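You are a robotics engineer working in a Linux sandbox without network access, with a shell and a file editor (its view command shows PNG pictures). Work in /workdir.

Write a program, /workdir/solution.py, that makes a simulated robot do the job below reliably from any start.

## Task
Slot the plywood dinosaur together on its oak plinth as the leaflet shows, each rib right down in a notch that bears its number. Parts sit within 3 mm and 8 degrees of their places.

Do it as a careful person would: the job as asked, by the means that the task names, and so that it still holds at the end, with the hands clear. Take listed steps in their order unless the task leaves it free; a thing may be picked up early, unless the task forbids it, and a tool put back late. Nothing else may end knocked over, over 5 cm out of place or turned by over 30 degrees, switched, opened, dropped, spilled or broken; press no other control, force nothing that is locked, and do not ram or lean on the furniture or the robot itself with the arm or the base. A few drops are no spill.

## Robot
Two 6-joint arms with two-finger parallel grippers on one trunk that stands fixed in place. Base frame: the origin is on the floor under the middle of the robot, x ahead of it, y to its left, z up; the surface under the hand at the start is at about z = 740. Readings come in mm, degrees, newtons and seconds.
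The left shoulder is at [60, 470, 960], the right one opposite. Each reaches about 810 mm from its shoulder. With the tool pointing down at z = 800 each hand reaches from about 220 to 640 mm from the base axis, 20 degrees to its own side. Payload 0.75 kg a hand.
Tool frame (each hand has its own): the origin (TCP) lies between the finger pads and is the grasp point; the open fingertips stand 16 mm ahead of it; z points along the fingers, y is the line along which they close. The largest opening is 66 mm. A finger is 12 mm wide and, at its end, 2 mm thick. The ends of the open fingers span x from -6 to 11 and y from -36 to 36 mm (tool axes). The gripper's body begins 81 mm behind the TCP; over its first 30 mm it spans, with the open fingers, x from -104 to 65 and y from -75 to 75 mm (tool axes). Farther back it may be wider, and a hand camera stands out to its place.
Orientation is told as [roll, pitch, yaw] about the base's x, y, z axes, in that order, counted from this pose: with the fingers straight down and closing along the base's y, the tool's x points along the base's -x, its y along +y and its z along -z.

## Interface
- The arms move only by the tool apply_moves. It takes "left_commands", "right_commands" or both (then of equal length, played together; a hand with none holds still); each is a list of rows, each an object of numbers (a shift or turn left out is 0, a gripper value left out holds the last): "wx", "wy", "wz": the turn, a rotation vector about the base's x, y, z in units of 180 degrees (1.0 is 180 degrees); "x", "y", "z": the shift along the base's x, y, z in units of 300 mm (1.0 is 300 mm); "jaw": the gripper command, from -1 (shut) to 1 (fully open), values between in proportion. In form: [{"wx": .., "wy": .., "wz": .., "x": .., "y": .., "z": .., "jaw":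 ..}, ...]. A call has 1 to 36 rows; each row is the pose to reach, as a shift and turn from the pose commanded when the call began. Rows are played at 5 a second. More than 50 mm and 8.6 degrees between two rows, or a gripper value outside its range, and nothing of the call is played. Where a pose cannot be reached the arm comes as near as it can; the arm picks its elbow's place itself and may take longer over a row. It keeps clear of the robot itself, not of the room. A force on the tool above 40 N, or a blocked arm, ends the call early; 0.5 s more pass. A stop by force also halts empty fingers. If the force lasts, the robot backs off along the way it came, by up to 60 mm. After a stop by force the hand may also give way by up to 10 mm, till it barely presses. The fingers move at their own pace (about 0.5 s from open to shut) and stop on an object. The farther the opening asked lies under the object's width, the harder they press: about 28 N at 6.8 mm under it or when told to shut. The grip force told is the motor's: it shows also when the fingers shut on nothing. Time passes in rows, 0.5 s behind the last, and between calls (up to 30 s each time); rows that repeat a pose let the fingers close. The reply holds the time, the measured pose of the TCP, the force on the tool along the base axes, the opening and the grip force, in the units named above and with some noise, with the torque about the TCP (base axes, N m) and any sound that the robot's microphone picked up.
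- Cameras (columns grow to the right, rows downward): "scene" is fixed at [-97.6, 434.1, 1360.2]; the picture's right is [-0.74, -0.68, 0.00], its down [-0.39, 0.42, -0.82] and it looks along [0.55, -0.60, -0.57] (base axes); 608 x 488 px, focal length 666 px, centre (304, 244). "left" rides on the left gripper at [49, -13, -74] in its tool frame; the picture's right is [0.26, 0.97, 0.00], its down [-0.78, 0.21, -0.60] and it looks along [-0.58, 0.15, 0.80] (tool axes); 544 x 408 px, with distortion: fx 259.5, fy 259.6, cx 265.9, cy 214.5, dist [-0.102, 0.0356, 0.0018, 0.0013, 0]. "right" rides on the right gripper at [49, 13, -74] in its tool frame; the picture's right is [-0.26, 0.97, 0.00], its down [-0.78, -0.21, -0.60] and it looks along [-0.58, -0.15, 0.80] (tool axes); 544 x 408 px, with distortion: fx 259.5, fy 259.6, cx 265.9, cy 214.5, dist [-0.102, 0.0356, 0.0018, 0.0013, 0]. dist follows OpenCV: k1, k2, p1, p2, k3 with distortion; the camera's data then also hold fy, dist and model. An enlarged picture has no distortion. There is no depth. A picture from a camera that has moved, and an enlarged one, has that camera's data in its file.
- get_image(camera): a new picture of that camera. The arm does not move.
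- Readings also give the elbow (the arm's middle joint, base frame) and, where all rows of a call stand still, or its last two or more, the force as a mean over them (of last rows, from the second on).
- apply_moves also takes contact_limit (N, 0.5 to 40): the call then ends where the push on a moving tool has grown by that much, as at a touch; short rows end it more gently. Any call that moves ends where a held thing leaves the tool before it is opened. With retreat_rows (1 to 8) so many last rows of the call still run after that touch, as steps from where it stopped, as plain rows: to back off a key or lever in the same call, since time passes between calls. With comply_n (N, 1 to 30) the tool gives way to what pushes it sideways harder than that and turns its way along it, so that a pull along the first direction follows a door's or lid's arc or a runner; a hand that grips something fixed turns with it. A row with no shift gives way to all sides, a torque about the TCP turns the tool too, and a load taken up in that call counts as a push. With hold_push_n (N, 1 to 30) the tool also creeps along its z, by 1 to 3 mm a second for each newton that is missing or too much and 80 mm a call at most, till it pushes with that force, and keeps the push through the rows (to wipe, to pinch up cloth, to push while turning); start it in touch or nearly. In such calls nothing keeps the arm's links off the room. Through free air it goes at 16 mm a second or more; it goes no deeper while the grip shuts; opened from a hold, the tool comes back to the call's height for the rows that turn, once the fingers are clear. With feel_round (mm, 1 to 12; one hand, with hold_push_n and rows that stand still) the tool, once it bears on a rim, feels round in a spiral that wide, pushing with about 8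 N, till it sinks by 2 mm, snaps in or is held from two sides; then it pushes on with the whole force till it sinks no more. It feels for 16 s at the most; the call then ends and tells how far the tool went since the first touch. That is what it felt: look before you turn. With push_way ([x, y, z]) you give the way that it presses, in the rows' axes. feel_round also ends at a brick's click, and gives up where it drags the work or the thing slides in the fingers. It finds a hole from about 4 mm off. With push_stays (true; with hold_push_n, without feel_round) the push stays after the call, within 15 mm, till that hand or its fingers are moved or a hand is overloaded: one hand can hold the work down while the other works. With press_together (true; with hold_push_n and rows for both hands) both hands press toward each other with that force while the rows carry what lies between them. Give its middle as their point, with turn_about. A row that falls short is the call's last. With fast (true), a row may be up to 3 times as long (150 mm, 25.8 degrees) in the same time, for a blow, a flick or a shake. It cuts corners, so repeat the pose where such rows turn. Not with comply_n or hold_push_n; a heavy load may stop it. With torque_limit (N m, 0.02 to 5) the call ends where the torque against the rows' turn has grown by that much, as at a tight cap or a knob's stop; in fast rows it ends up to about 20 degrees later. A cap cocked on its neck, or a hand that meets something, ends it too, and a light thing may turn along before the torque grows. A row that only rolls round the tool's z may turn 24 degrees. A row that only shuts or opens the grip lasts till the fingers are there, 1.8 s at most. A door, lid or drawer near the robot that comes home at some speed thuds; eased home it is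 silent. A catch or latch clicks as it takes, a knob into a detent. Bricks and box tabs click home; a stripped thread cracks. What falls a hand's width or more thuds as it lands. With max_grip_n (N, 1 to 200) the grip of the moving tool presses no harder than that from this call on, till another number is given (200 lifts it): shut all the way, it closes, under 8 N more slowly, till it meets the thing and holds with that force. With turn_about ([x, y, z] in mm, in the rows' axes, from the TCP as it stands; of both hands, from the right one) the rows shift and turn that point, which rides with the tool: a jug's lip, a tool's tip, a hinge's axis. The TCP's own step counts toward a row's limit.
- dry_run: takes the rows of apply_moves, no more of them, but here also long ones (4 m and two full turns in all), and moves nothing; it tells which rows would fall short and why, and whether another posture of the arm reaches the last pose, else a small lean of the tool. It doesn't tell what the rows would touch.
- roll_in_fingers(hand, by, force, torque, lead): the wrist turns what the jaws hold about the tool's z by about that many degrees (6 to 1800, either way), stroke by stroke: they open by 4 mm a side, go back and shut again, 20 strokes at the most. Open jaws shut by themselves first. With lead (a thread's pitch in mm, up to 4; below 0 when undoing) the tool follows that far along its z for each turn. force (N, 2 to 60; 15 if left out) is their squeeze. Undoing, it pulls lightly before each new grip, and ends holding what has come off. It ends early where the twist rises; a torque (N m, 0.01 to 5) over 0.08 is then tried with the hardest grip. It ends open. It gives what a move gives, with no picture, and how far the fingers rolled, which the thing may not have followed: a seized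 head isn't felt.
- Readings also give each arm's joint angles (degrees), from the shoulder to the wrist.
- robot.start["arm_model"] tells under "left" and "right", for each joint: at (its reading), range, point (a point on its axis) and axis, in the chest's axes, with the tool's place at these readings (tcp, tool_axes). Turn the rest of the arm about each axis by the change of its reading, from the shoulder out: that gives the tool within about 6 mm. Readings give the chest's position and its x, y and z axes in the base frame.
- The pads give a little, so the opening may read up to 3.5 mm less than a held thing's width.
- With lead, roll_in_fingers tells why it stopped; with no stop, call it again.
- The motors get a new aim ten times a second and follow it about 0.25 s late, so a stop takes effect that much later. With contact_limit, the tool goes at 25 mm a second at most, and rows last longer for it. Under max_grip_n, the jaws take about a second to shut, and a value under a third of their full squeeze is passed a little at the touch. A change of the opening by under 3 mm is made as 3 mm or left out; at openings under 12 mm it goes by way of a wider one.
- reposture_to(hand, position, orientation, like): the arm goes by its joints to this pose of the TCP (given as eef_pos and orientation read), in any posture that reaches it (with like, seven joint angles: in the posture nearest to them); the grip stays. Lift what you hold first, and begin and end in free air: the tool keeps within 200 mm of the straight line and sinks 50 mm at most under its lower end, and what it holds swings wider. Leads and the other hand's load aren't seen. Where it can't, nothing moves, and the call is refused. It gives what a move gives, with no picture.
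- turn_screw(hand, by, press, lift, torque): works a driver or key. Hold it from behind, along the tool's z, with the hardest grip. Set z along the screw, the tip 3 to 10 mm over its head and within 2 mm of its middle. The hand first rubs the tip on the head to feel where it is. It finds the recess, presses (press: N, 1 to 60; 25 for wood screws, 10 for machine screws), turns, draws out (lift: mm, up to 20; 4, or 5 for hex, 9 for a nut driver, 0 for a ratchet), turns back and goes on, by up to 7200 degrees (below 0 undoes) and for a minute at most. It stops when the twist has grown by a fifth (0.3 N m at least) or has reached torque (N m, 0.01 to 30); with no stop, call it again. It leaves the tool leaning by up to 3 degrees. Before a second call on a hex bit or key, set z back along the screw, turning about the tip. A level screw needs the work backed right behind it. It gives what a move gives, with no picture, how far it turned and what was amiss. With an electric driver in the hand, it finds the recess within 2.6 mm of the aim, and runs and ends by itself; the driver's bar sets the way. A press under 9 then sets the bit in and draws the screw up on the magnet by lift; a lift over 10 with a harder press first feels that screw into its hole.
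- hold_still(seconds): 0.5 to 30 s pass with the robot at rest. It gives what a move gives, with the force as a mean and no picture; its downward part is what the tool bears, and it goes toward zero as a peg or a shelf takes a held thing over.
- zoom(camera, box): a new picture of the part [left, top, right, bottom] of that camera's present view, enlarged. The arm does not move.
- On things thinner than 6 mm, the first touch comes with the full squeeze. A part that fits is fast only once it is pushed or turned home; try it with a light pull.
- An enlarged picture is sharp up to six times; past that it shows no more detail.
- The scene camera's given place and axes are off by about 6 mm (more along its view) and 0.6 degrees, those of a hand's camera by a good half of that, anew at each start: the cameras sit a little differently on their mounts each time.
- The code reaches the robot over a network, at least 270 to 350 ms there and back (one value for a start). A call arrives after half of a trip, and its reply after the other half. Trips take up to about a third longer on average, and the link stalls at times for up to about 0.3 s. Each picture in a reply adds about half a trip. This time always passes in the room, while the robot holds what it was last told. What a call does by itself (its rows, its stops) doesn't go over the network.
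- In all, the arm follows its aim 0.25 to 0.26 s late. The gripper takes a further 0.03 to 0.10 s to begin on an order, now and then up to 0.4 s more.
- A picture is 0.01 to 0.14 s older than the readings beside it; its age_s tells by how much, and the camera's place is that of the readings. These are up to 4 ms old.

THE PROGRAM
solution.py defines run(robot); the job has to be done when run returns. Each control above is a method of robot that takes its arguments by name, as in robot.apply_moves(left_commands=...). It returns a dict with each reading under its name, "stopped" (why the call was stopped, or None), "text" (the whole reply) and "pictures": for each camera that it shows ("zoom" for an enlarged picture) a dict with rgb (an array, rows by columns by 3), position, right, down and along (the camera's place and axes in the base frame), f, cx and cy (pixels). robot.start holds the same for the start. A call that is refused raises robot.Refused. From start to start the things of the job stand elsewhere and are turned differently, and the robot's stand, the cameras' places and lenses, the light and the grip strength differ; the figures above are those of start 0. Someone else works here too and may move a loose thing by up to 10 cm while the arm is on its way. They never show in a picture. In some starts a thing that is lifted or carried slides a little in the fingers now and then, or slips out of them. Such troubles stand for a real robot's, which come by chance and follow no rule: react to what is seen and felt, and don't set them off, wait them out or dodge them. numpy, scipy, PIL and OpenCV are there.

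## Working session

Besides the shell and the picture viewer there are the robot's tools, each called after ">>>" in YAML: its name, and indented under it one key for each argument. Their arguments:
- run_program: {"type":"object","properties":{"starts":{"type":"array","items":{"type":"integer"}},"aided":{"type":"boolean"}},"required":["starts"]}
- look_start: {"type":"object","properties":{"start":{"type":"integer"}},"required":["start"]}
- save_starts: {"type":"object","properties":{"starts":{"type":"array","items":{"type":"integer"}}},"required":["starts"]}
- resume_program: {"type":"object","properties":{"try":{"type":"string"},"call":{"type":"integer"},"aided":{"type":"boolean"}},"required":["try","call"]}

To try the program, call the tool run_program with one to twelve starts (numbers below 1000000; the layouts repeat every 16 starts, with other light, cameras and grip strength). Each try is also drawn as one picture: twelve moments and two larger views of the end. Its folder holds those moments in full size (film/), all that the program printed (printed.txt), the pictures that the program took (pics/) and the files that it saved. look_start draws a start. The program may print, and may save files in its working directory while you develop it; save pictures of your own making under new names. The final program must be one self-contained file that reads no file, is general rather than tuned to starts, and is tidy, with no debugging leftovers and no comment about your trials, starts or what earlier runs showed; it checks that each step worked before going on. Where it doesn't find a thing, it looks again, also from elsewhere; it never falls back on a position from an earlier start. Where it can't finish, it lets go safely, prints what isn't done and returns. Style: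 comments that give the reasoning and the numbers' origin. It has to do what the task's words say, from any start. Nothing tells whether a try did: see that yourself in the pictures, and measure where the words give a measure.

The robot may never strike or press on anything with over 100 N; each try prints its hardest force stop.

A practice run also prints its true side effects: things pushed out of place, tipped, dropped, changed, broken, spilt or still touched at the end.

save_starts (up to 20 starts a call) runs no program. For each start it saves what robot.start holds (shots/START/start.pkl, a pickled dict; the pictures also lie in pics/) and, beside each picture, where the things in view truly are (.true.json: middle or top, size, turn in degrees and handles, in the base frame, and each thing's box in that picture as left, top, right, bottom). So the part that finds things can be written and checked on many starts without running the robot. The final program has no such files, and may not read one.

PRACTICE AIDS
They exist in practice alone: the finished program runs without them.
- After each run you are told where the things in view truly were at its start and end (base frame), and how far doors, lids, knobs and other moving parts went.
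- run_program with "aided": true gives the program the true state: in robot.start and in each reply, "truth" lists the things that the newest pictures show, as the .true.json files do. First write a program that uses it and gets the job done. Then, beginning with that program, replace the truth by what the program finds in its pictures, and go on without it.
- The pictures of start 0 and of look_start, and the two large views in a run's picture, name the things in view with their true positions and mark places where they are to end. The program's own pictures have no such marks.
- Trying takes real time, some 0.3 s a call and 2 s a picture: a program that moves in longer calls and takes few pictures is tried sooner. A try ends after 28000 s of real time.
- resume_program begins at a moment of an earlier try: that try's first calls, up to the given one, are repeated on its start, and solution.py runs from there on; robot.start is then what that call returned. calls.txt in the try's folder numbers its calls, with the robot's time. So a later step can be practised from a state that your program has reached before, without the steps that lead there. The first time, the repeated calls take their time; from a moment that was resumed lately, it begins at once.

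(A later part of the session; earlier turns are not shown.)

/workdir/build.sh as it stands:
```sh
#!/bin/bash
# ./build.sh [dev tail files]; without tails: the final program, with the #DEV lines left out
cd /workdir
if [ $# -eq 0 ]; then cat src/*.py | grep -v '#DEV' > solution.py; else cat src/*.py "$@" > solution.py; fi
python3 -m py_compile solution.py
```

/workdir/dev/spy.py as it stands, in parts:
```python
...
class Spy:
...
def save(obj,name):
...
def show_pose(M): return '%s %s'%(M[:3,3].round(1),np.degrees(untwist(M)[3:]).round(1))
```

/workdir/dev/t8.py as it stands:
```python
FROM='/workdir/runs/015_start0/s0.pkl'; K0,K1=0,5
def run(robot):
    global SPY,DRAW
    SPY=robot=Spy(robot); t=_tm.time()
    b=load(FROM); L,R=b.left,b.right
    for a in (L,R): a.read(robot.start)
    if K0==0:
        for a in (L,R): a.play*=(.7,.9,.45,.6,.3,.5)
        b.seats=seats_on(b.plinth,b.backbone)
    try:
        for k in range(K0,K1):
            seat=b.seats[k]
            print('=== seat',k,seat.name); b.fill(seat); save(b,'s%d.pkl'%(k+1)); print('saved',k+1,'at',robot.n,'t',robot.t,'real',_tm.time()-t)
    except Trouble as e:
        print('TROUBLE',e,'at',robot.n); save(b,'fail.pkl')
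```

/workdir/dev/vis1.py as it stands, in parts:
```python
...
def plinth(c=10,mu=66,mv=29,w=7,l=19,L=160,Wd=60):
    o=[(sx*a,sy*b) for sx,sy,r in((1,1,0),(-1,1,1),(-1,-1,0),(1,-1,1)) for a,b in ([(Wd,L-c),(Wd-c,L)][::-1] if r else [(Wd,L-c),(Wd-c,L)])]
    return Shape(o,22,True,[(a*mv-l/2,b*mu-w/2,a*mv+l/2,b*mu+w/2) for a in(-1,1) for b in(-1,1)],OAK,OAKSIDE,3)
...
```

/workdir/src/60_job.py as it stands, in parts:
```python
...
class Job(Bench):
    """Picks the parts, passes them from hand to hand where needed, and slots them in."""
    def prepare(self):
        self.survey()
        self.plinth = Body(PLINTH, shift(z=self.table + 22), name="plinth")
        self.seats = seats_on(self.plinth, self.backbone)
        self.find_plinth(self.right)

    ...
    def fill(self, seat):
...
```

>>> resume_program:
  try: "runs/015_start0"
  call: 49
  aided: true

```text
start 0: the program ran to its end; ended at 479 s after 157 calls; force stops 0; side effects: none; picture: runs/029_start0/film.png
truly, at the start (base frame, mm): oak plinth middle [410.0, -139.0, 751.0], turned 90.0 degrees; leg frame middle [535.0, 155.0, 796.0], turned 0.0 degrees; leg frame middle [535.0, -495.0, 796.0], turned 0.0 degrees; dinosaur backbone middle [515.0, -179.0, 785.0], turned -90.0 degrees; size one rib middle [325.0, 155.0, 778.0], turned 0.0 degrees; size two rib middle [295.0, -495.0, 783.0], turned 0.0 degrees; size three rib middle [415.0, 155.0, 787.0], turned 0.0 degrees; size four rib middle [385.0, -495.0, 792.0], turned 0.0 degrees; size five rib middle [385.0, 155.0, 796.0], turned 0.0 degrees; size six rib middle [505.0, -495.0, 801.0], turned 0.0 degrees; size seven rib middle [475.0, 155.0, 805.0], turned 0.0 degrees; size seven rib middle [445.0, -495.0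, 805.0], turned 0.0 degrees; size six rib middle [505.0, 155.0, 801.0], turned 0.0 degrees; size five rib middle [475.0, -495.0, 796.0], turned 0.0 degrees; size four rib middle [445.0, 155.0, 792.0], turned 0.0 degrees; size three rib middle [415.0, -495.0, 787.0], turned 0.0 degrees
truly, at the end (base frame, mm): oak plinth middle [411.0, -139.0, 751.0], turned 90.0 degrees; leg frame middle [411.0, -73.0, 800.0], turned 90.0 degrees; leg frame middle [411.0, -205.0, 800.0], turned -90.0 degrees; dinosaur backbone middle [411.0, -149.0, 843.0], turned -90.0 degrees; size one rib middle [410.0, 4.0, 840.0], turned -90.0 degrees; size two rib middle [295.0, -495.0, 783.0], turned 0.0 degrees; size three rib middle [415.0, 155.0, 787.0], turned 0.0 degrees; size four rib middle [385.0, -495.0, 792.0], turned 0.0 degrees; size five rib middle [385.0, 155.0, 796.0], turned 0.0 degrees; size six rib middle [505.0, -495.0, 801.0], turned 0.0 degrees; size seven rib middle [475.0, 155.0, 805.0], turned 0.0 degrees; size seven rib middle [445.0, -495.0, 805.0], turned 0.0 degrees; size six rib middle [505.0, 155.0, 801.0], turned 0.0 degrees; size five rib middle [475.0, -495.0, 796.0], turned 0.0 degrees; size four rib middle [445.0, 155.0, 792.0], turned 0.0 degrees; size three rib middle [415.0, -495.0, 787.0], turned 0.0 degrees
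| leg frame d=[-0. -0. -0.] [ 0.3 -0.  -0. ] | leg frame d=[ 0. -0.  0.] [0. 0. 0.] | backbone d=[ 0.1 -0.  -0. ] [0.1 0.  0. ] sup 0.82/478 0.2s
  fit29@154 S | rib 1 d=[-0.3 -0.  -0.1] [-0. -0. -0.] sup 0.87/47 0.1s
  fit30@154 | rib 1 d=[ 0.1 -0.   0.1] [-0.1  0.  -0.2] |  d=[-0.1  0.1  0. ] [-0.  0.  0.] sup 0.83/119 0.94/62 0.1s
  fit31@157 | rib 1 d=[-0.  -0.1  0. ] [-0.1  0.   0. ] sup 0.80/61 0.1s
  fit32@157 | plinth d=[-0.1  0.1  0.3] [0.  0.1 0. ] | leg frame d=[-0.1 -0.  -0. ] [-0.1  0.   0.1] | leg frame d=[0. 0. 0.] [0. 0. 0.] | backbone d=[ 0.1 -0.   0. ] [ 0.   0.1 -0.1] sup 0.70/219 0.1s
 1.3 0.3  [ 0.   0.2 22.2]  [ 0.1  0.1 18.1]  [ 0.4  0.8 14.2]  [ 0.5  0.2 10.3]  [ 0.2 -0.6  6.4]  [ 0.2 -0.2  2.6]  [ 0.6 -0.  -0.2] debt 0.5 [ 0.1 -0.1 -0.1]
  fit33@170 | plinth d=[0.  0.3 0.1] [-0.1 -0.   0.2] | leg frame d=[-0.1  0.   0. ] [ 0.1 -0.   0. ] | leg frame d=[0. 0. 0.] [0. 0. 0.] | backbone d=[-0.2  0.   0. ] [-0.3 -0.   0.1] sup 0.74/327 0.2s
  fit34@170 | rib 1 d=[ 0.1  0.2 -0.3] [ 0.2 -0.5 -0.4] sup 0.93/56 0.1s
saved 4 at 170 t 403.6 real 283.5175938606262
=== seat 4 rib 2
  fit35@172 S | rib 2 d=[-0.4  0.  -0.2] [0.1 0.  0.1] sup 0.69/49 0.1s
 1.6 take miss [-0.1 -0.5  0.4] [ 0.1  0.  -0.2]
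  fit36@181 S | rib 2 d=[-0.3  1.   0.1] [-0.1  0.  -0.2] sup 0.88/77 0.1s
 1.9 0.6 take miss [2.  0.4 0.2] [0.2 0.1 0.2]
  fit37@189 | plinth d=[-0.1 -0.2 -0.3] [ 0.   0.  -0.1] | leg frame d=[ 0.1  0.  -0. ] [ 0.1  0.  -0.1] | leg frame d=[ 0. -0.  0.] [-0.1  0.  -0. ] | backbone d=[ 0.  -0.1 -0. ] [0.2 0.1 0.1] sup 0.80/635 0.3s
  fit38@191 S | rib 2 d=[-0.3 -0.1 -0. ] [-0.  -0.3 -0. ] sup 0.95/63 0.1s
  fit39@191 | rib 2 d=[0.1 0.2 0.3] [ 0.1  0.1 -0.2] |  d=[-0.1  0.1 -0.2] [-0.  0. -0.] sup 0.87/140 0.83/84 0.1s
  fit40@194 | rib 2 d=[-0.1 -0.2 -0. ] [-0.1  0.   0. ] sup 0.84/63 0.1s
  fit41@194 | plinth d=[-0.3  0.1  0.2] [0.  0.  0.1] | leg frame d=[-0. -0. -0.] [-0.  0.  0.] | leg frame d=[0. 0. 0.] [0. 0. 0.] | backbone d=[0.1 0.  0. ] [-0.  0. -0.] sup 0.70/227 0.2s
 0.4  [-0.3 -0.2 21.4]  [-0.2 -1.  17.5]  [-0.  -0.6 13.7]  [ 0.5 -0.3 10.3]  [0.9 0.3 6.1]  [ 0.8 -0.   2.2]  [ 0.5 -0.4  0.1] debt 0.3 [ 0.3  0.1 -0.4]
  fit42@206 | plinth d=[ 0.5  0.2 -0.5] [-0.  -0.  -0.1] | leg frame d=[-0.2  0.   0. ] [-0.1 -0.   0.1] | leg frame d=[0. 0. 0.] [0. 0. 0.] | backbone d=[-0.2 -0.  -0. ] [-0.1 -0.1 -0. ] sup 0.75/408 0.2s
  fit43@206 | rib 2 d=[ 0.1  0.1 -0.2] [ 0.1 -0.3 -0.2] sup 0.82/60 0.1s
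saved 5 at 206 t 478.5 real 371.0342969894409
```

```bash
cd /workdir; grep -v '^  fit' runs/029_start0/printed.txt | cut -c1-220; sed -i "s#^FROM=.*#FROM='/workdir/runs/029_start0/s5.pkl'; K0,K1=5,19#" dev/t8.py; ./build.sh dev/spy.py dev/t8.py; ls runs/029_start0/film; tail -2 runs/029_start0/calls.txt
```

```text
=== seat 0 leg frame
 0.4 take miss [ 1.   0.  -0.1] [-0.  -0.1  0.1]
 3.6 1.9 take miss [-0.7 -0.  -0.4] [-0.   0.  -0.2]
 1.3 1.1 0.6 1.0 0.2  [-0.4 -0.  10.9]  [-0.3  0.3  7.3]  [0.4 0.3 2.4]  [-0.2 -0.1  0.3] debt -0.3 [-0.2  0.  -0.1]
saved 1 at 85 t 225.1 real 85.03831934928894
=== seat 1 leg frame
 1.9 take miss [ 0.7 -0.9  0.9] [ 0.1 -0.4 -0.1]
 1.7 1.2 0.9 0.4  [ 0.5  0.6 10.9]  [0.9 0.3 9. ]  [0.8 0.8 3. ]  [ 0.8  0.6 -0.3] debt -0.7 [-0.1 -0.1  0.1]
saved 2 at 110 t 278.9 real 144.68589878082275
=== seat 2 backbone
 1.3 take miss [ 0.4 -0.1 -0.3] [-0.1 -0.  -0. ]
 0.2  [ 0.1  0.6 21.8]  [ 0.2  0.7 18.5]  [ 0.9  0.4 13.6]  [ 0.5  0.7 10.1]  [0.4 0.9 6. ]  [0.3 1.  1.9]  [0.1 1.1 0.4] debt 0.2 [-0.1 -0.  -0.3]
saved 3 at 134 t 322.7 real 191.61031937599182
=== seat 3 rib 1
 0.7 take miss [-0.6  0.5 -0.2] [-0.3 -0.2  0.1]
 1.6 take miss [ 2.2  1.  -0.6] [-0.1  0.1  0.2]
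 1.3 0.3  [ 0.   0.2 22.2]  [ 0.1  0.1 18.1]  [ 0.4  0.8 14.2]  [ 0.5  0.2 10.3]  [ 0.2 -0.6  6.4]  [ 0.2 -0.2  2.6]  [ 0.6 -0.  -0.2] debt 0.5 [ 0.1 -0.1 -0.1]
saved 4 at 170 t 403.6 real 283.5175938606262
=== seat 4 rib 2
 1.6 take miss [-0.1 -0.5  0.4] [ 0.1  0.  -0.2]
 1.9 0.6 take miss [2.  0.4 0.2] [0.2 0.1 0.2]
 0.4  [-0.3 -0.2 21.4]  [-0.2 -1.  17.5]  [-0.  -0.6 13.7]  [ 0.5 -0.3 10.3]  [0.9 0.3 6.1]  [ 0.8 -0.   2.2]  [ 0.5 -0.4  0.1] debt 0.3 [ 0.3  0.1 -0.4]
saved 5 at 206 t 478.5 real 371.0342969894409
00_142s.png
01_161s.png
02_181s.png
03_202s.png
04_225s.png
05_254s.png
06_284s.png
07_318s.png
08_356s.png
09_396s.png
10_440s.png
11_479s.png
205 478.5 s apply_moves
206 478.9 s zoom
```

>>> resume_program:
  try: "runs/029_start0"
  call: 206
  aided: true

```text
start 0: the program ran to its end; ended at 1402 s after 440 calls; force stops 0; side effects: none; picture: runs/030_start0/film.png
truly, at the start (base frame, mm): oak plinth middle [410.0, -139.0, 751.0], turned 90.0 degrees; leg frame middle [535.0, 155.0, 796.0], turned 0.0 degrees; leg frame middle [535.0, -495.0, 796.0], turned 0.0 degrees; dinosaur backbone middle [515.0, -179.0, 785.0], turned -90.0 degrees; size one rib middle [325.0, 155.0, 778.0], turned 0.0 degrees; size two rib middle [295.0, -495.0, 783.0], turned 0.0 degrees; size three rib middle [415.0, 155.0, 787.0], turned 0.0 degrees; size four rib middle [385.0, -495.0, 792.0], turned 0.0 degrees; size five rib middle [385.0, 155.0, 796.0], turned 0.0 degrees; size six rib middle [505.0, -495.0, 801.0], turned 0.0 degrees; size seven rib middle [475.0, 155.0, 805.0], turned 0.0 degrees; size seven rib middle [445.0, -495.0, 805.0], turned 0.0 degrees; size six rib middle [505.0, 155.0, 801.0], turned 0.0 degrees;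 size five rib middle [475.0, -495.0, 796.0], turned 0.0 degrees; size four rib middle [445.0, 155.0, 792.0], turned 0.0 degrees; size three rib middle [415.0, -495.0, 787.0], turned 0.0 degrees
truly, at the end (base frame, mm): oak plinth middle [411.0, -139.0, 751.0], turned 90.0 degrees; leg frame middle [410.0, -73.0, 800.0], turned 90.0 degrees; leg frame middle [411.0, -205.0, 800.0], turned -90.0 degrees; dinosaur backbone middle [411.0, -149.0, 843.0], turned -90.0 degrees; size one rib middle [410.0, 4.0, 840.0], turned -89.0 degrees; size two rib middle [412.0, -260.0, 844.0], turned -90.0 degrees; size three rib middle [410.0, -40.0, 849.0], turned -89.0 degrees; size four rib middle [411.0, -216.0, 856.0], turned -90.0 degrees; size five rib middle [410.0, -84.0, 862.0], turned -90.0 degrees; size six rib middle [411.0, -172.0, 867.0], turned -90.0 degrees; size seven rib middle [411.0, -128.0, 869.0], turned -90.0 degrees; size seven rib middle [411.0, -150.0, 869.0], turned -90.0 degrees; size six rib middle [410.0, -106.0, 867.0], turned -89.0 degrees; size five rib middle [411.0, -194.0, 862.0], turned -90.0 degrees; size four rib middle [410.0, -62.0, 856.0], turned -90.0 degrees; size three rib middle [411.0, -238.0, 849.0], turned -90.0 degrees
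. -0. -0.] [0.1 0.  0. ] | backbone d=[-0.  0.  0.] [ 0.2 -0.   0.1] sup 0.78/576 0.5s
  fit104@592 S | spike d=[ 0.6 -0.   0.3] [ 0.  -0.4 -0. ] sup 0.99/99 0.1s
  fit105@592 | spike d=[ 0.6 -0.3 -0.1] [ 0.  -0.  -0.2] |  d=[0.2 0.3 0.1] [-0.  0.  0.] sup 0.93/177 0.86/44 0.1s
  fit106@594 | spike d=[ 0.1  0.3 -0. ] [0.1 0.  0.1] sup 0.69/54 0.0s
  fit107@594 | plinth d=[ 0.1 -1.1  0.3] [-0.  -0.1  0.3] | leg frame d=[0. 0. 0.] [0. 0. 0.] | leg frame d=[0. 0. 0.] [0. 0. 0.] | backbone d=[ 0. -0.  0.] [-0.1 -0.1  0.1] sup 0.93/260 0.2s
 1.0 0.6  [ 0.6 -0.2 30.9]  [ 0.7  0.  26.9]  [ 1.   0.1 23.3]  [ 0.1 -0.5 18.7]  [ 0.4 -0.4 15.2]  [ 0.7  0.  11. ]  [ 0.4 -0.1  7.1]  [ 0.7 -0.1  3.1]  [ 1.3  0.1 -0.1] debt -0.3 [ 0.  -0.2 -0.2]
  fit108@609 | plinth d=[-0.1  0.4 -0.5] [-0.  -0.1 -0.1] | leg frame d=[0. 0. 0.] [0. 0. 0.] | leg frame d=[0. 0. 0.] [0. 0. 0.] | backbone d=[-0.2 -0.  -0. ] [-0.1 -0.   0.1] sup 0.89/306 0.2s
  fit109@609 | spike d=[0.3 0.2 0. ] [ 0.1 -0.1 -0.3] sup 0.93/41 0.0s
saved 18 at 609 t 1326.5 real 988.0924088954926
=== seat 18 spike
  fit110@611 S | spike d=[-0.6 -0.2  0.1] [-0.1  0.   0.1] sup 0.73/55 0.1s
 1.5 take miss [ 1.4 -0.2  0. ] [-0.1 -0.6 -0.3]
  fit111@619 S | spike d=[-0.3  0.6 -0.6] [-0.3  1.  -0.2] sup 0.84/68 0.1s
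 2.0 0.7 take miss [ 0.1  1.1 -0.5] [ 0.2  0.2 -0.1]
  fit112@627 | plinth d=[-0.1  0.3  0.1] [ 0.   0.  -0.2] | leg frame d=[0. 0. 0.] [0. 0. 0.] | leg frame d=[ 0. -0.  0.] [ 0.  0. -0.] | backbone d=[0. 0. 0.] [ 0.2  0.  -0. ] sup 0.76/532 0.6s
  fit113@629 S | spike d=[-0.2 -0.   0.9] [ 0.  -1.2 -0. ] sup 1.00/96 0.1s
  fit114@629 | spike d=[ 0.2  0.3 -0. ] [ 0.1 -0.  -0. ] |  d=[ 0.2  0.1 -0.1] [-0.  0.  0.] sup 0.95/171 0.78/50 0.1s
  fit115@631 | spike d=[ 0.1 -0.2  0.1] [-0. -0. -0.] sup 0.73/56 0.1s
  fit116@631 | plinth d=[ 0.1 -0.8 -0. ] [-0.  -0.   0.2] | leg frame d=[0. 0. 0.] [0. 0. 0.] | leg frame d=[0. 0. 0.] [0. 0. 0.] | backbone d=[ 0. -0. -0.] [-0.2 -0.   0.1] sup 0.93/229 0.2s
 0.7  [-0.   0.7 31.1]  [ 0.1  0.7 26.7]  [ 0.4  0.7 23.1]  [ 0.4  0.9 18.5]  [ 0.4  0.8 14.3]  [ 0.3  0.8 10.1]  [0.8 1.  6.5]  [0.9 0.8 1.5]  [0.8 0.8 1. ]  [ 1.   1.4 -0.2] debt -0.1 [ 0.3 -0.2  0.5]
  fit117@646 | plinth d=[ 0.1  0.2 -0.1] [-0.   0.   0.1] | leg frame d=[0. 0. 0.] [0. 0. 0.] | leg frame d=[0. 0. 0.] [0. 0. 0.] | backbone d=[-0.2 -0.  -0. ] [-0.1  0.   0. ] sup 0.90/280 0.2s
  fit118@646 | spike d=[ 0.2 -0.  -0.1] [-0.  -0.1 -0.2] sup 1.00/44 0.1s
saved 19 at 646 t 1400.9 real 1078.8862614631653
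```

View /workdir/runs/030_start0/film.png

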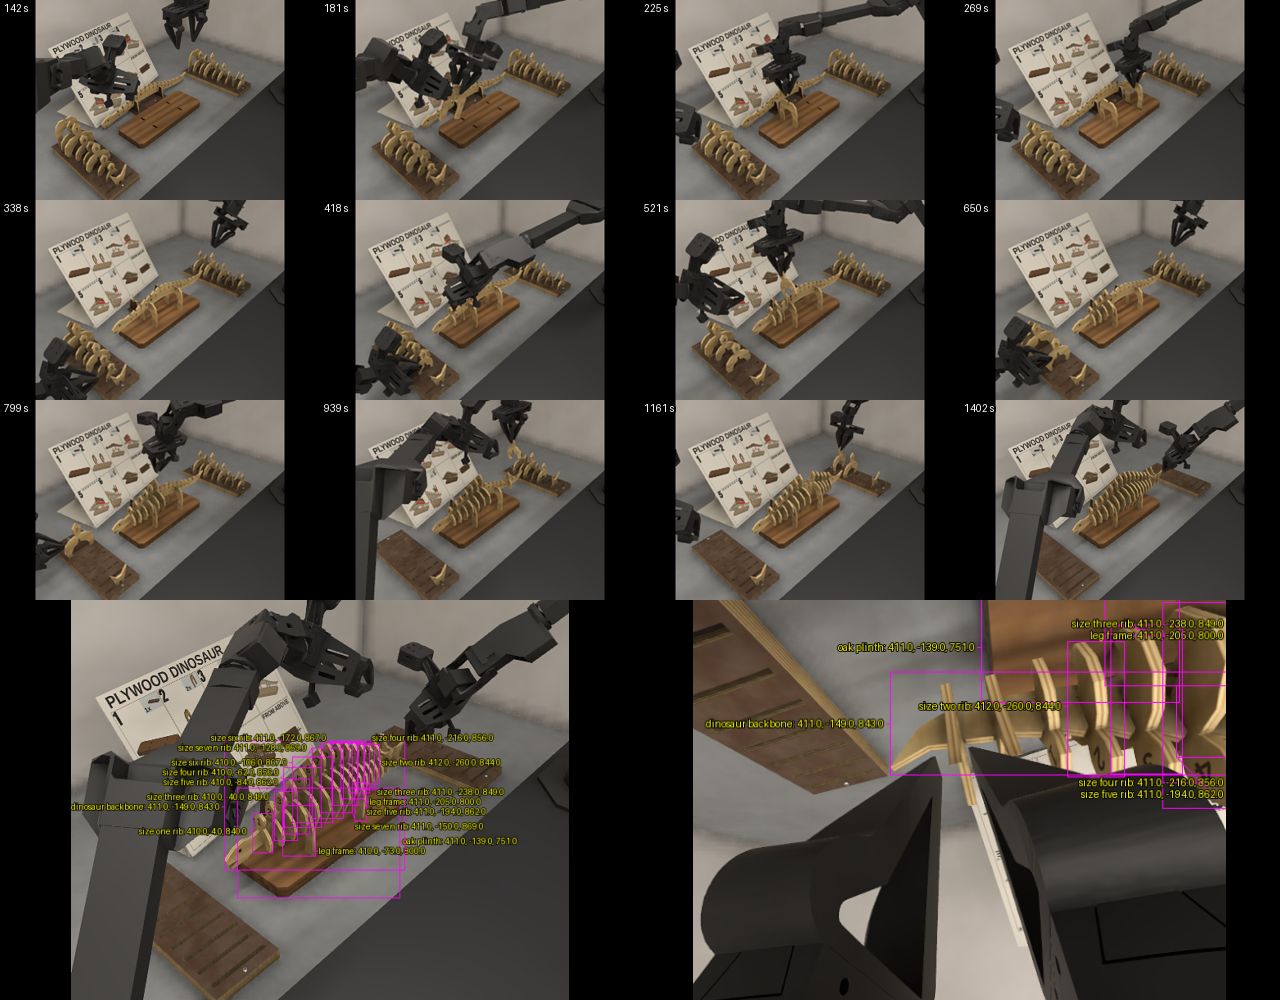

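```bash
cd /workdir; grep -v '^  fit' runs/030_start0/printed.txt | sed -E 's/(  \[[^]]*\])+(  \[[^]]*\] debt)/ ..\2/' | grep -v saved | cut -c1-130 | paste -sd' ' | sed 's/=== /\n/g' | cut -c1-260; grep -o 'sup.*' runs/030_start0/printed.txt | awk '{print $2}' | sort | head -12 | paste -sd' '
```

```text
seat 5 rib 3  1.5 take miss [0.7 0.5 0.5] [-0.1  0.  -0.2]  1.8 take miss [-0.3  0.1  0.3] [-0.1  0.1 -0.2]  2.1 1.1 ..  [ 1.3 -0.1 -0. ] debt 0.5 [ 0.2 -0.1  0.2] 
seat 6 rib 4  2.1 1.6 1.0 take miss [-1.1  0.7 -0.3] [0.  0.1 0. ]  1.6 take miss [-0.1  0.4  0.2] [0.1 0.2 0.3]  0.9 ..  [ 0.6 -0.6  0.6] debt -0.0 [-0.   0.4 -0.4] 
seat 7 rib 5  0.8 take miss [-0.8 -0.2  0.1] [-0.2 -0.  -0.2]  3.1 1.1 take miss [-0.3 -0.   0.6] [ 0.1  0.3 -0.2]  2.0 1.8 1.1 1.1 ..  [ 0.7 -0.3 -0.1] debt -1.1 [-0.1  0.2 -0.3] 
seat 8 rib 6  1.3 take miss [ 0.8 -0.2  0.4] [ 0.1  0.2 -0.2]  3.1 1.6 take miss [-0.4  0.1 -0.2] [-0.2  0.2 -0.1]  1.2 ..  [-0.   1.  -0.2] debt -1.1 [0.4 0.1 0.1] 
seat 9 rib 7  2.2 1.4 take miss [ 0.9 -0.8  0.7] [-0.3 -0.1 -0. ]  2.8 0.8 take miss [-0.2  0.   0.5] [-0.2  0.2 -0.2]  0.3 ..  [1.1 0.8 0.6] debt 1.6 [ 0.2 -0.4 -0. ] 
seat 10 rib 1  0.6 take miss [ 0.5 -0.2 -0.4] [ 0.4 -0.3  0.2]  1.6 0.4 ..  [ 1.6  0.5 -0.3] debt 0.0 [ 0.2 -0.4  0. ] 
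seat 11 rib 2  0.2 take miss [-0.3 -0.7  0.5] [-0.3  0.1  0.2]  1.1 0.4 ..  [0.6 0.7 0.5] debt 0.6 [ 0.   0.1 -0. ] 
seat 12 rib 3  1.5 take miss [-0.4  1.1  0.6] [ 0.1 -0.1 -0.2]  0.9 1.4 1.0 0.6 ..  [0.8 0.6 0.1] debt 0.0 [ 0.2 -0.4 -0.2] 
seat 13 rib 4  1.6 take miss [-0.7  0.3 -0. ] [ 0.1 -0.1  0.1]  0.7 ..  [-0.1 -0.2 -0.2] debt -0.2 [-0.2  0.  -0.2] 
seat 14 rib 5  2.0 1.0 take miss [ 0.2  0.1 -0.5] [-0.   0.3  0. ]  1.0 1.7 1.0 ..  [ 0.6 -0.5  0.6] debt -0.5 [-0.   0.1  0.1] 
seat 15 rib 6  1.5 1.1 take miss [-1.3 -0.1  0.3] [ 0.4 -0.1 -0.3]  1.5 1.7 1.1 2.1 0.7 ..  [0.2 0.5 0.1] debt -0.4 [-0.1 -0.2 -0. ] 
seat 16 rib 7  0.6 take miss [ 0.3 -1.  -0.7] [ 0.2  0.2 -0. ]  1.1 1.5 1.5 1.4 0.6 ..  [ 0.6 -0.4  0.5] debt 1.5 [ 0.1 -0.2  0.1] 
seat 17 spike  1.4 take miss [ 0.2 -0.1 -1.2] [-0.3  0.2  0.2]  1.0 0.6 ..  [ 1.3  0.1 -0.1] debt -0.3 [ 0.  -0.2 -0.2] 
seat 18 spike  1.5 take miss [ 1.4 -0.2  0. ] [-0.1 -0.6 -0.3]  2.0 0.7 take miss [ 0.1  1.1 -0.5] [ 0.2  0.2 -0.1]  0.7 ..  [ 1.   1.4 -0.2] debt -0.1 [ 0.3 -0.2  0.5]
0.61/57 0.64/85 0.64/87 0.64/88 0.64/89 0.65/55 0.65/69 0.66/56 0.66/86 0.66/98 0.67/49 0.67/54
```

```bash
cd /workdir; cp -r src /workdir/src_v1; cat > dev/full.py <<'E'
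def run(robot):
    global SPY,DRAW
    SPY=robot=Spy(robot); t=_tm.time(); DRAW=False
    out=_sys.stdout; _sys.stdout=open('log.txt','w',buffering=1); k=-1
    b=Job(robot)
    try:
        b.prepare()
        print('survey',robot.n,'calls',robot.t,'s; real',_tm.time()-t,[np.degrees(a.play) for a in (b.left,b.right)],[p.name for p in b.parts],show_pose(b.plinth.pose))
        b.shots=[]; b.sightings=[]; save(b,'s0.pkl'); print('saved 0 at',robot.n)
        for k,seat in enumerate(b.seats):
            print('=== seat',k,seat.name); b.fill(seat); save(b,'s%d.pkl'%(k+1)); print('saved',k+1,'at',robot.n,'t',robot.t,'real',_tm.time()-t)
        msg='done'
    except Exception as e:
        _tb.print_exc(file=_sys.stdout); msg='TROUBLE seat %d: %r'%(k,e); save(b,'fail.pkl')
    print(msg,'at',robot.n); _sys.stdout=out; print(msg,'at',robot.n,'real %.0f'%(_tm.time()-t))
E
./build.sh dev/spy.py dev/full.py
```

```text
(no output)
```

>>> run_program:
  starts: [1,2,3,4]
  aided: true

```text
start 1: the program ran to its end; ended at 1226 s after 577 calls; force stops 0; side effects: none; picture: runs/031_start1/film.png
truly, at the start (base frame, mm): oak plinth middle [404.0, -183.0, 751.0], turned -88.0 degrees; leg frame middle [535.0, 105.0, 796.0], turned 0.0 degrees; leg frame middle [535.0, -545.0, 796.0], turned 0.0 degrees; dinosaur backbone middle [515.0, -229.0, 785.0], turned -90.0 degrees; size one rib middle [325.0, 105.0, 778.0], turned 0.0 degrees; size two rib middle [295.0, -545.0, 783.0], turned 0.0 degrees; size three rib middle [415.0, 105.0, 787.0], turned 0.0 degrees; size four rib middle [385.0, -545.0, 792.0], turned 0.0 degrees; size five rib middle [385.0, 105.0, 796.0], turned 0.0 degrees; size six rib middle [505.0, -545.0, 801.0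], turned 0.0 degrees; size seven rib middle [475.0, 105.0, 805.0], turned 0.0 degrees; size seven rib middle [445.0, -545.0, 805.0], turned 0.0 degrees; size six rib middle [505.0, 105.0, 801.0], turned 0.0 degrees; size five rib middle [475.0, -545.0, 796.0], turned 0.0 degrees; size four rib middle [445.0, 105.0, 792.0], turned 0.0 degrees; size three rib middle [415.0, -545.0, 787.0], turned 0.0 degrees
truly, at the end (base frame, mm): oak plinth middle [404.0, -183.0, 751.0], turned -88.0 degrees; leg frame middle [402.0, -118.0, 800.0], turned 92.0 degrees; leg frame middle [407.0, -250.0, 800.0], turned -88.0 degrees; dinosaur backbone middle [404.0, -193.0, 843.0], turned -88.0 degrees; size one rib middle [399.0, -41.0, 840.0], turned -88.0 degrees; size two rib middle [409.0, -305.0, 844.0], turned -88.0 degrees; size three rib middle [400.0, -85.0, 849.0], turned -88.0 degrees; size four rib middle [407.0, -261.0, 856.0], turned -88.0 degrees; size five rib middle [402.0, -129.0, 862.0], turned -88.0 degrees; size six rib middle [405.0, -217.0, 867.0], turned -88.0 degrees; size seven rib middle [404.0, -173.0, 869.0], turned -88.0 degrees; size seven rib middle [404.0, -195.0, 869.0], turned -88.0 degrees; size six rib middle [403.0, -151.0, 867.0], turned -88.0 degrees; size five rib middle [406.0, -239.0, 862.0], turned -88.0 degrees; size four rib middle [401.0, -107.0, 856.0], turned -88.0 degrees; size three rib middle [408.0, -283.0, 849.0], turned -88.0 degrees
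TROUBLE seat 17: Trouble('the spike is not where it was') at 577 real 1417

start 2: the program ran to its end; ended at 142 s after 48 calls; force stops 0; side effects: none; picture: runs/031_start2/film.png
truly, at the start (base frame, mm): oak plinth middle [381.0, -328.0, 751.0], turned 108.0 degrees; leg frame middle [585.0, 5.0, 796.0], turned 0.0 degrees; leg frame middle [585.0, -645.0, 796.0], turned 0.0 degrees; dinosaur backbone middle [565.0, -329.0, 785.0], turned -90.0 degrees; size one rib middle [375.0, 5.0, 778.0], turned 0.0 degrees; size two rib middle [345.0, -645.0, 783.0], turned 0.0 degrees; size three rib middle [465.0, 5.0, 787.0], turned 0.0 degrees; size four rib middle [435.0, -645.0, 792.0], turned 0.0 degrees; size five rib middle [435.0, 5.0, 796.0], turned 0.0 degrees; size six rib middle [555.0, -645.0, 801.0], turned 0.0 degrees; size seven rib middle [525.0, 5.0, 805.0], turned 0.0 degrees; size seven rib middle [495.0, -645.0, 805.0], turned 0.0 degrees; size six rib middle [555.0, 5.0, 801.0], turned 0.0 degrees; size five rib middle [525.0, -645.0, 796.0], turned 0.0 degrees; size four rib middle [495.0, 5.0, 792.0], turned 0.0 degrees; size three rib middle [465.0, -645.0, 787.0], turned 0.0 degrees
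truly, at the end (base frame, mm): oak plinth middle [381.0, -328.0, 751.0], turned 108.0 degrees; leg frame middle [585.0, 5.0, 796.0], turned 0.0 degrees; leg frame middle [585.0, -645.0, 796.0], turned 0.0 degrees; dinosaur backbone middle [565.0, -329.0, 785.0], turned -90.0 degrees; size one rib middle [375.0, 5.0, 778.0], turned 0.0 degrees; size two rib middle [345.0, -645.0, 783.0], turned 0.0 degrees; size three rib middle [465.0, 5.0, 787.0], turned 0.0 degrees; size four rib middle [435.0, -645.0, 792.0], turned 0.0 degrees; size five rib middle [435.0, 5.0, 796.0], turned 0.0 degrees; size six rib middle [555.0, -645.0, 801.0], turned 0.0 degrees; size seven rib middle [525.0, 5.0, 805.0], turned 0.0 degrees; size seven rib middle [495.0, -645.0, 805.0], turned 0.0 degrees; size six rib middle [555.0, 5.0, 801.0], turned 0.0 degrees; size five rib middle [525.0, -645.0, 796.0], turned 0.0 degrees; size four rib middle [495.0, 5.0, 792.0], turned 0.0 degrees; size three rib middle [465.0, -645.0, 787.0], turned 0.0 degrees
TROUBLE seat 0: Trouble('there is no room to grip the leg frame') at 48 real 164

start 3: the program ran to its end; ended at 1240 s after 573 calls; force stops 0; side effects: none; picture: runs/031_start3/film.png
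truly, at the start (base frame, mm): oak plinth middle [353.0, -146.0, 751.0], turned 71.0 degrees; leg frame middle [535.0, 155.0, 796.0], turned 0.0 degrees; leg frame middle [535.0, -495.0, 796.0], turned 0.0 degrees; dinosaur backbone middle [515.0, -179.0, 785.0], turned -90.0 degrees; size one rib middle [325.0, 155.0, 778.0], turned 0.0 degrees; size two rib middle [295.0, -495.0, 783.0], turned 0.0 degrees; size three rib middle [415.0, 155.0, 787.0], turned 0.0 degrees; size four rib middle [385.0, -495.0, 792.0], turned 0.0 degrees; size five rib middle [385.0, 155.0, 796.0], turned 0.0 degrees; size six rib middle [505.0, -495.0, 801.0], turned 0.0 degrees; size seven rib middle [475.0, 155.0, 805.0], turned 0.0 degrees; size seven rib middle [445.0, -495.0, 805.0], turned 0.0 degrees; size six rib middle [505.0, 155.0, 801.0], turned 0.0 degrees; size five rib middle [475.0, -495.0, 796.0], turned 0.0 degrees; size four rib middle [445.0, 155.0, 792.0], turned 0.0 degrees; size three rib middle [415.0, -495.0, 787.0], turned 0.0 degrees
truly, at the end (base frame, mm): oak plinth middle [353.0, -146.0, 751.0], turned 71.0 degrees; leg frame middle [375.0, -84.0, 800.0], turned 71.0 degrees; leg frame middle [331.0, -209.0, 800.0], turned -109.0 degrees; dinosaur backbone middle [350.0, -155.0, 843.0], turned -109.0 degrees; size one rib middle [400.0, -11.0, 840.0], turned -109.0 degrees; size two rib middle [313.0, -260.0, 844.0], turned -109.0 degrees; size three rib middle [386.0, -53.0, 849.0], turned -109.0 degrees; size four rib middle [327.0, -219.0, 856.0], turned -109.0 degrees; size five rib middle [371.0, -94.0, 862.0], turned -109.0 degrees; size six rib middle [342.0, -177.0, 867.0], turned -109.0 degrees; size seven rib middle [357.0, -136.0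, 869.0], turned -109.0 degrees; size seven rib middle [349.0, -156.0, 869.0], turned -110.0 degrees; size six rib middle [364.0, -115.0, 867.0], turned -109.0 degrees; size five rib middle [335.0, -198.0, 862.0], turned -109.0 degrees; size four rib middle [378.0, -74.0, 856.0], turned -109.0 degrees; size three rib middle [320.0, -239.0, 849.0], turned -109.0 degrees
TROUBLE seat 17: Trouble('the spike is not where it was') at 573 real 1453

start 4: the program ran to its end; ended at 349 s after 144 calls; force stops 1, the hardest at 40 N; side effects: wd rib0 is still touched; picture: runs/031_start4/film.png
truly, at the start (base frame, mm): oak plinth middle [398.0, -185.0, 751.0], turned 80.0 degrees; leg frame middle [535.0, 55.0, 796.0], turned 0.0 degrees; leg frame middle [535.0, -595.0, 796.0], turned 0.0 degrees; dinosaur backbone middle [515.0, -279.0, 785.0], turned -90.0 degrees; size one rib middle [325.0, 55.0, 778.0], turned 0.0 degrees; size two rib middle [295.0, -595.0, 783.0], turned 0.0 degrees; size three rib middle [415.0, 55.0, 787.0], turned 0.0 degrees; size four rib middle [385.0, -595.0, 792.0], turned 0.0 degrees; size five rib middle [385.0, 55.0, 796.0], turned 0.0 degrees; size six rib middle [505.0, -595.0, 801.0], turned 0.0 degrees; size seven rib middle [475.0, 55.0, 805.0], turned 0.0 degrees; size seven rib middle [445.0, -595.0, 805.0], turned 0.0 degrees; size six rib middle [505.0, 55.0, 801.0], turned 0.0 degrees; size five rib middle [475.0, -595.0, 796.0], turned 0.0 degrees; size four rib middle [445.0, 55.0, 792.0], turned 0.0 degrees; size three rib middle [415.0, -595.0, 787.0], turned 0.0 degrees
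truly, at the end (base frame, mm): oak plinth middle [398.0, -185.0, 751.0], turned 80.0 degrees; leg frame middle [410.0, -120.0, 800.0], turned 80.0 degrees; leg frame middle [386.0, -250.0, 800.0], turned -100.0 degrees; dinosaur backbone middle [396.0, -194.0, 843.0], turned -100.0 degrees; size one rib middle [325.0, 54.0, 778.0], turned 0.0 degrees; size two rib middle [295.0, -595.0, 783.0], turned 0.0 degrees; size three rib middle [415.0, 55.0, 787.0], turned 0.0 degrees; size five rib middle [385.0, 55.0, 796.0], turned 0.0 degrees; size six rib middle [505.0, -595.0, 801.0], turned 0.0 degrees; size seven rib middle [475.0, 55.0, 805.0], turned 0.0 degrees; size seven rib middle [445.0, -595.0, 805.0], turned 0.0 degrees; size six rib middle [505.0, 55.0, 801.0], turned 0.0 degrees; size five rib middle [475.0, -595.0, 796.0], turned 0.0 degrees; size four rib middle [445.0, 55.0, 792.0], turned 0.0 degrees; size three rib middle [415.0, -595.0, 787.0], turned 0.0 degrees; size two rib middle [355.0, 55.0, 783.0], turned 0.0 degrees
TROUBLE seat 3: Trouble('the left arm was stopped: stopped in row 1 (left hand): the force on the tool passed its limit at 40 N (the readings are from after the stop); the commanded pose is now the measured one') at 144 real 352
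```

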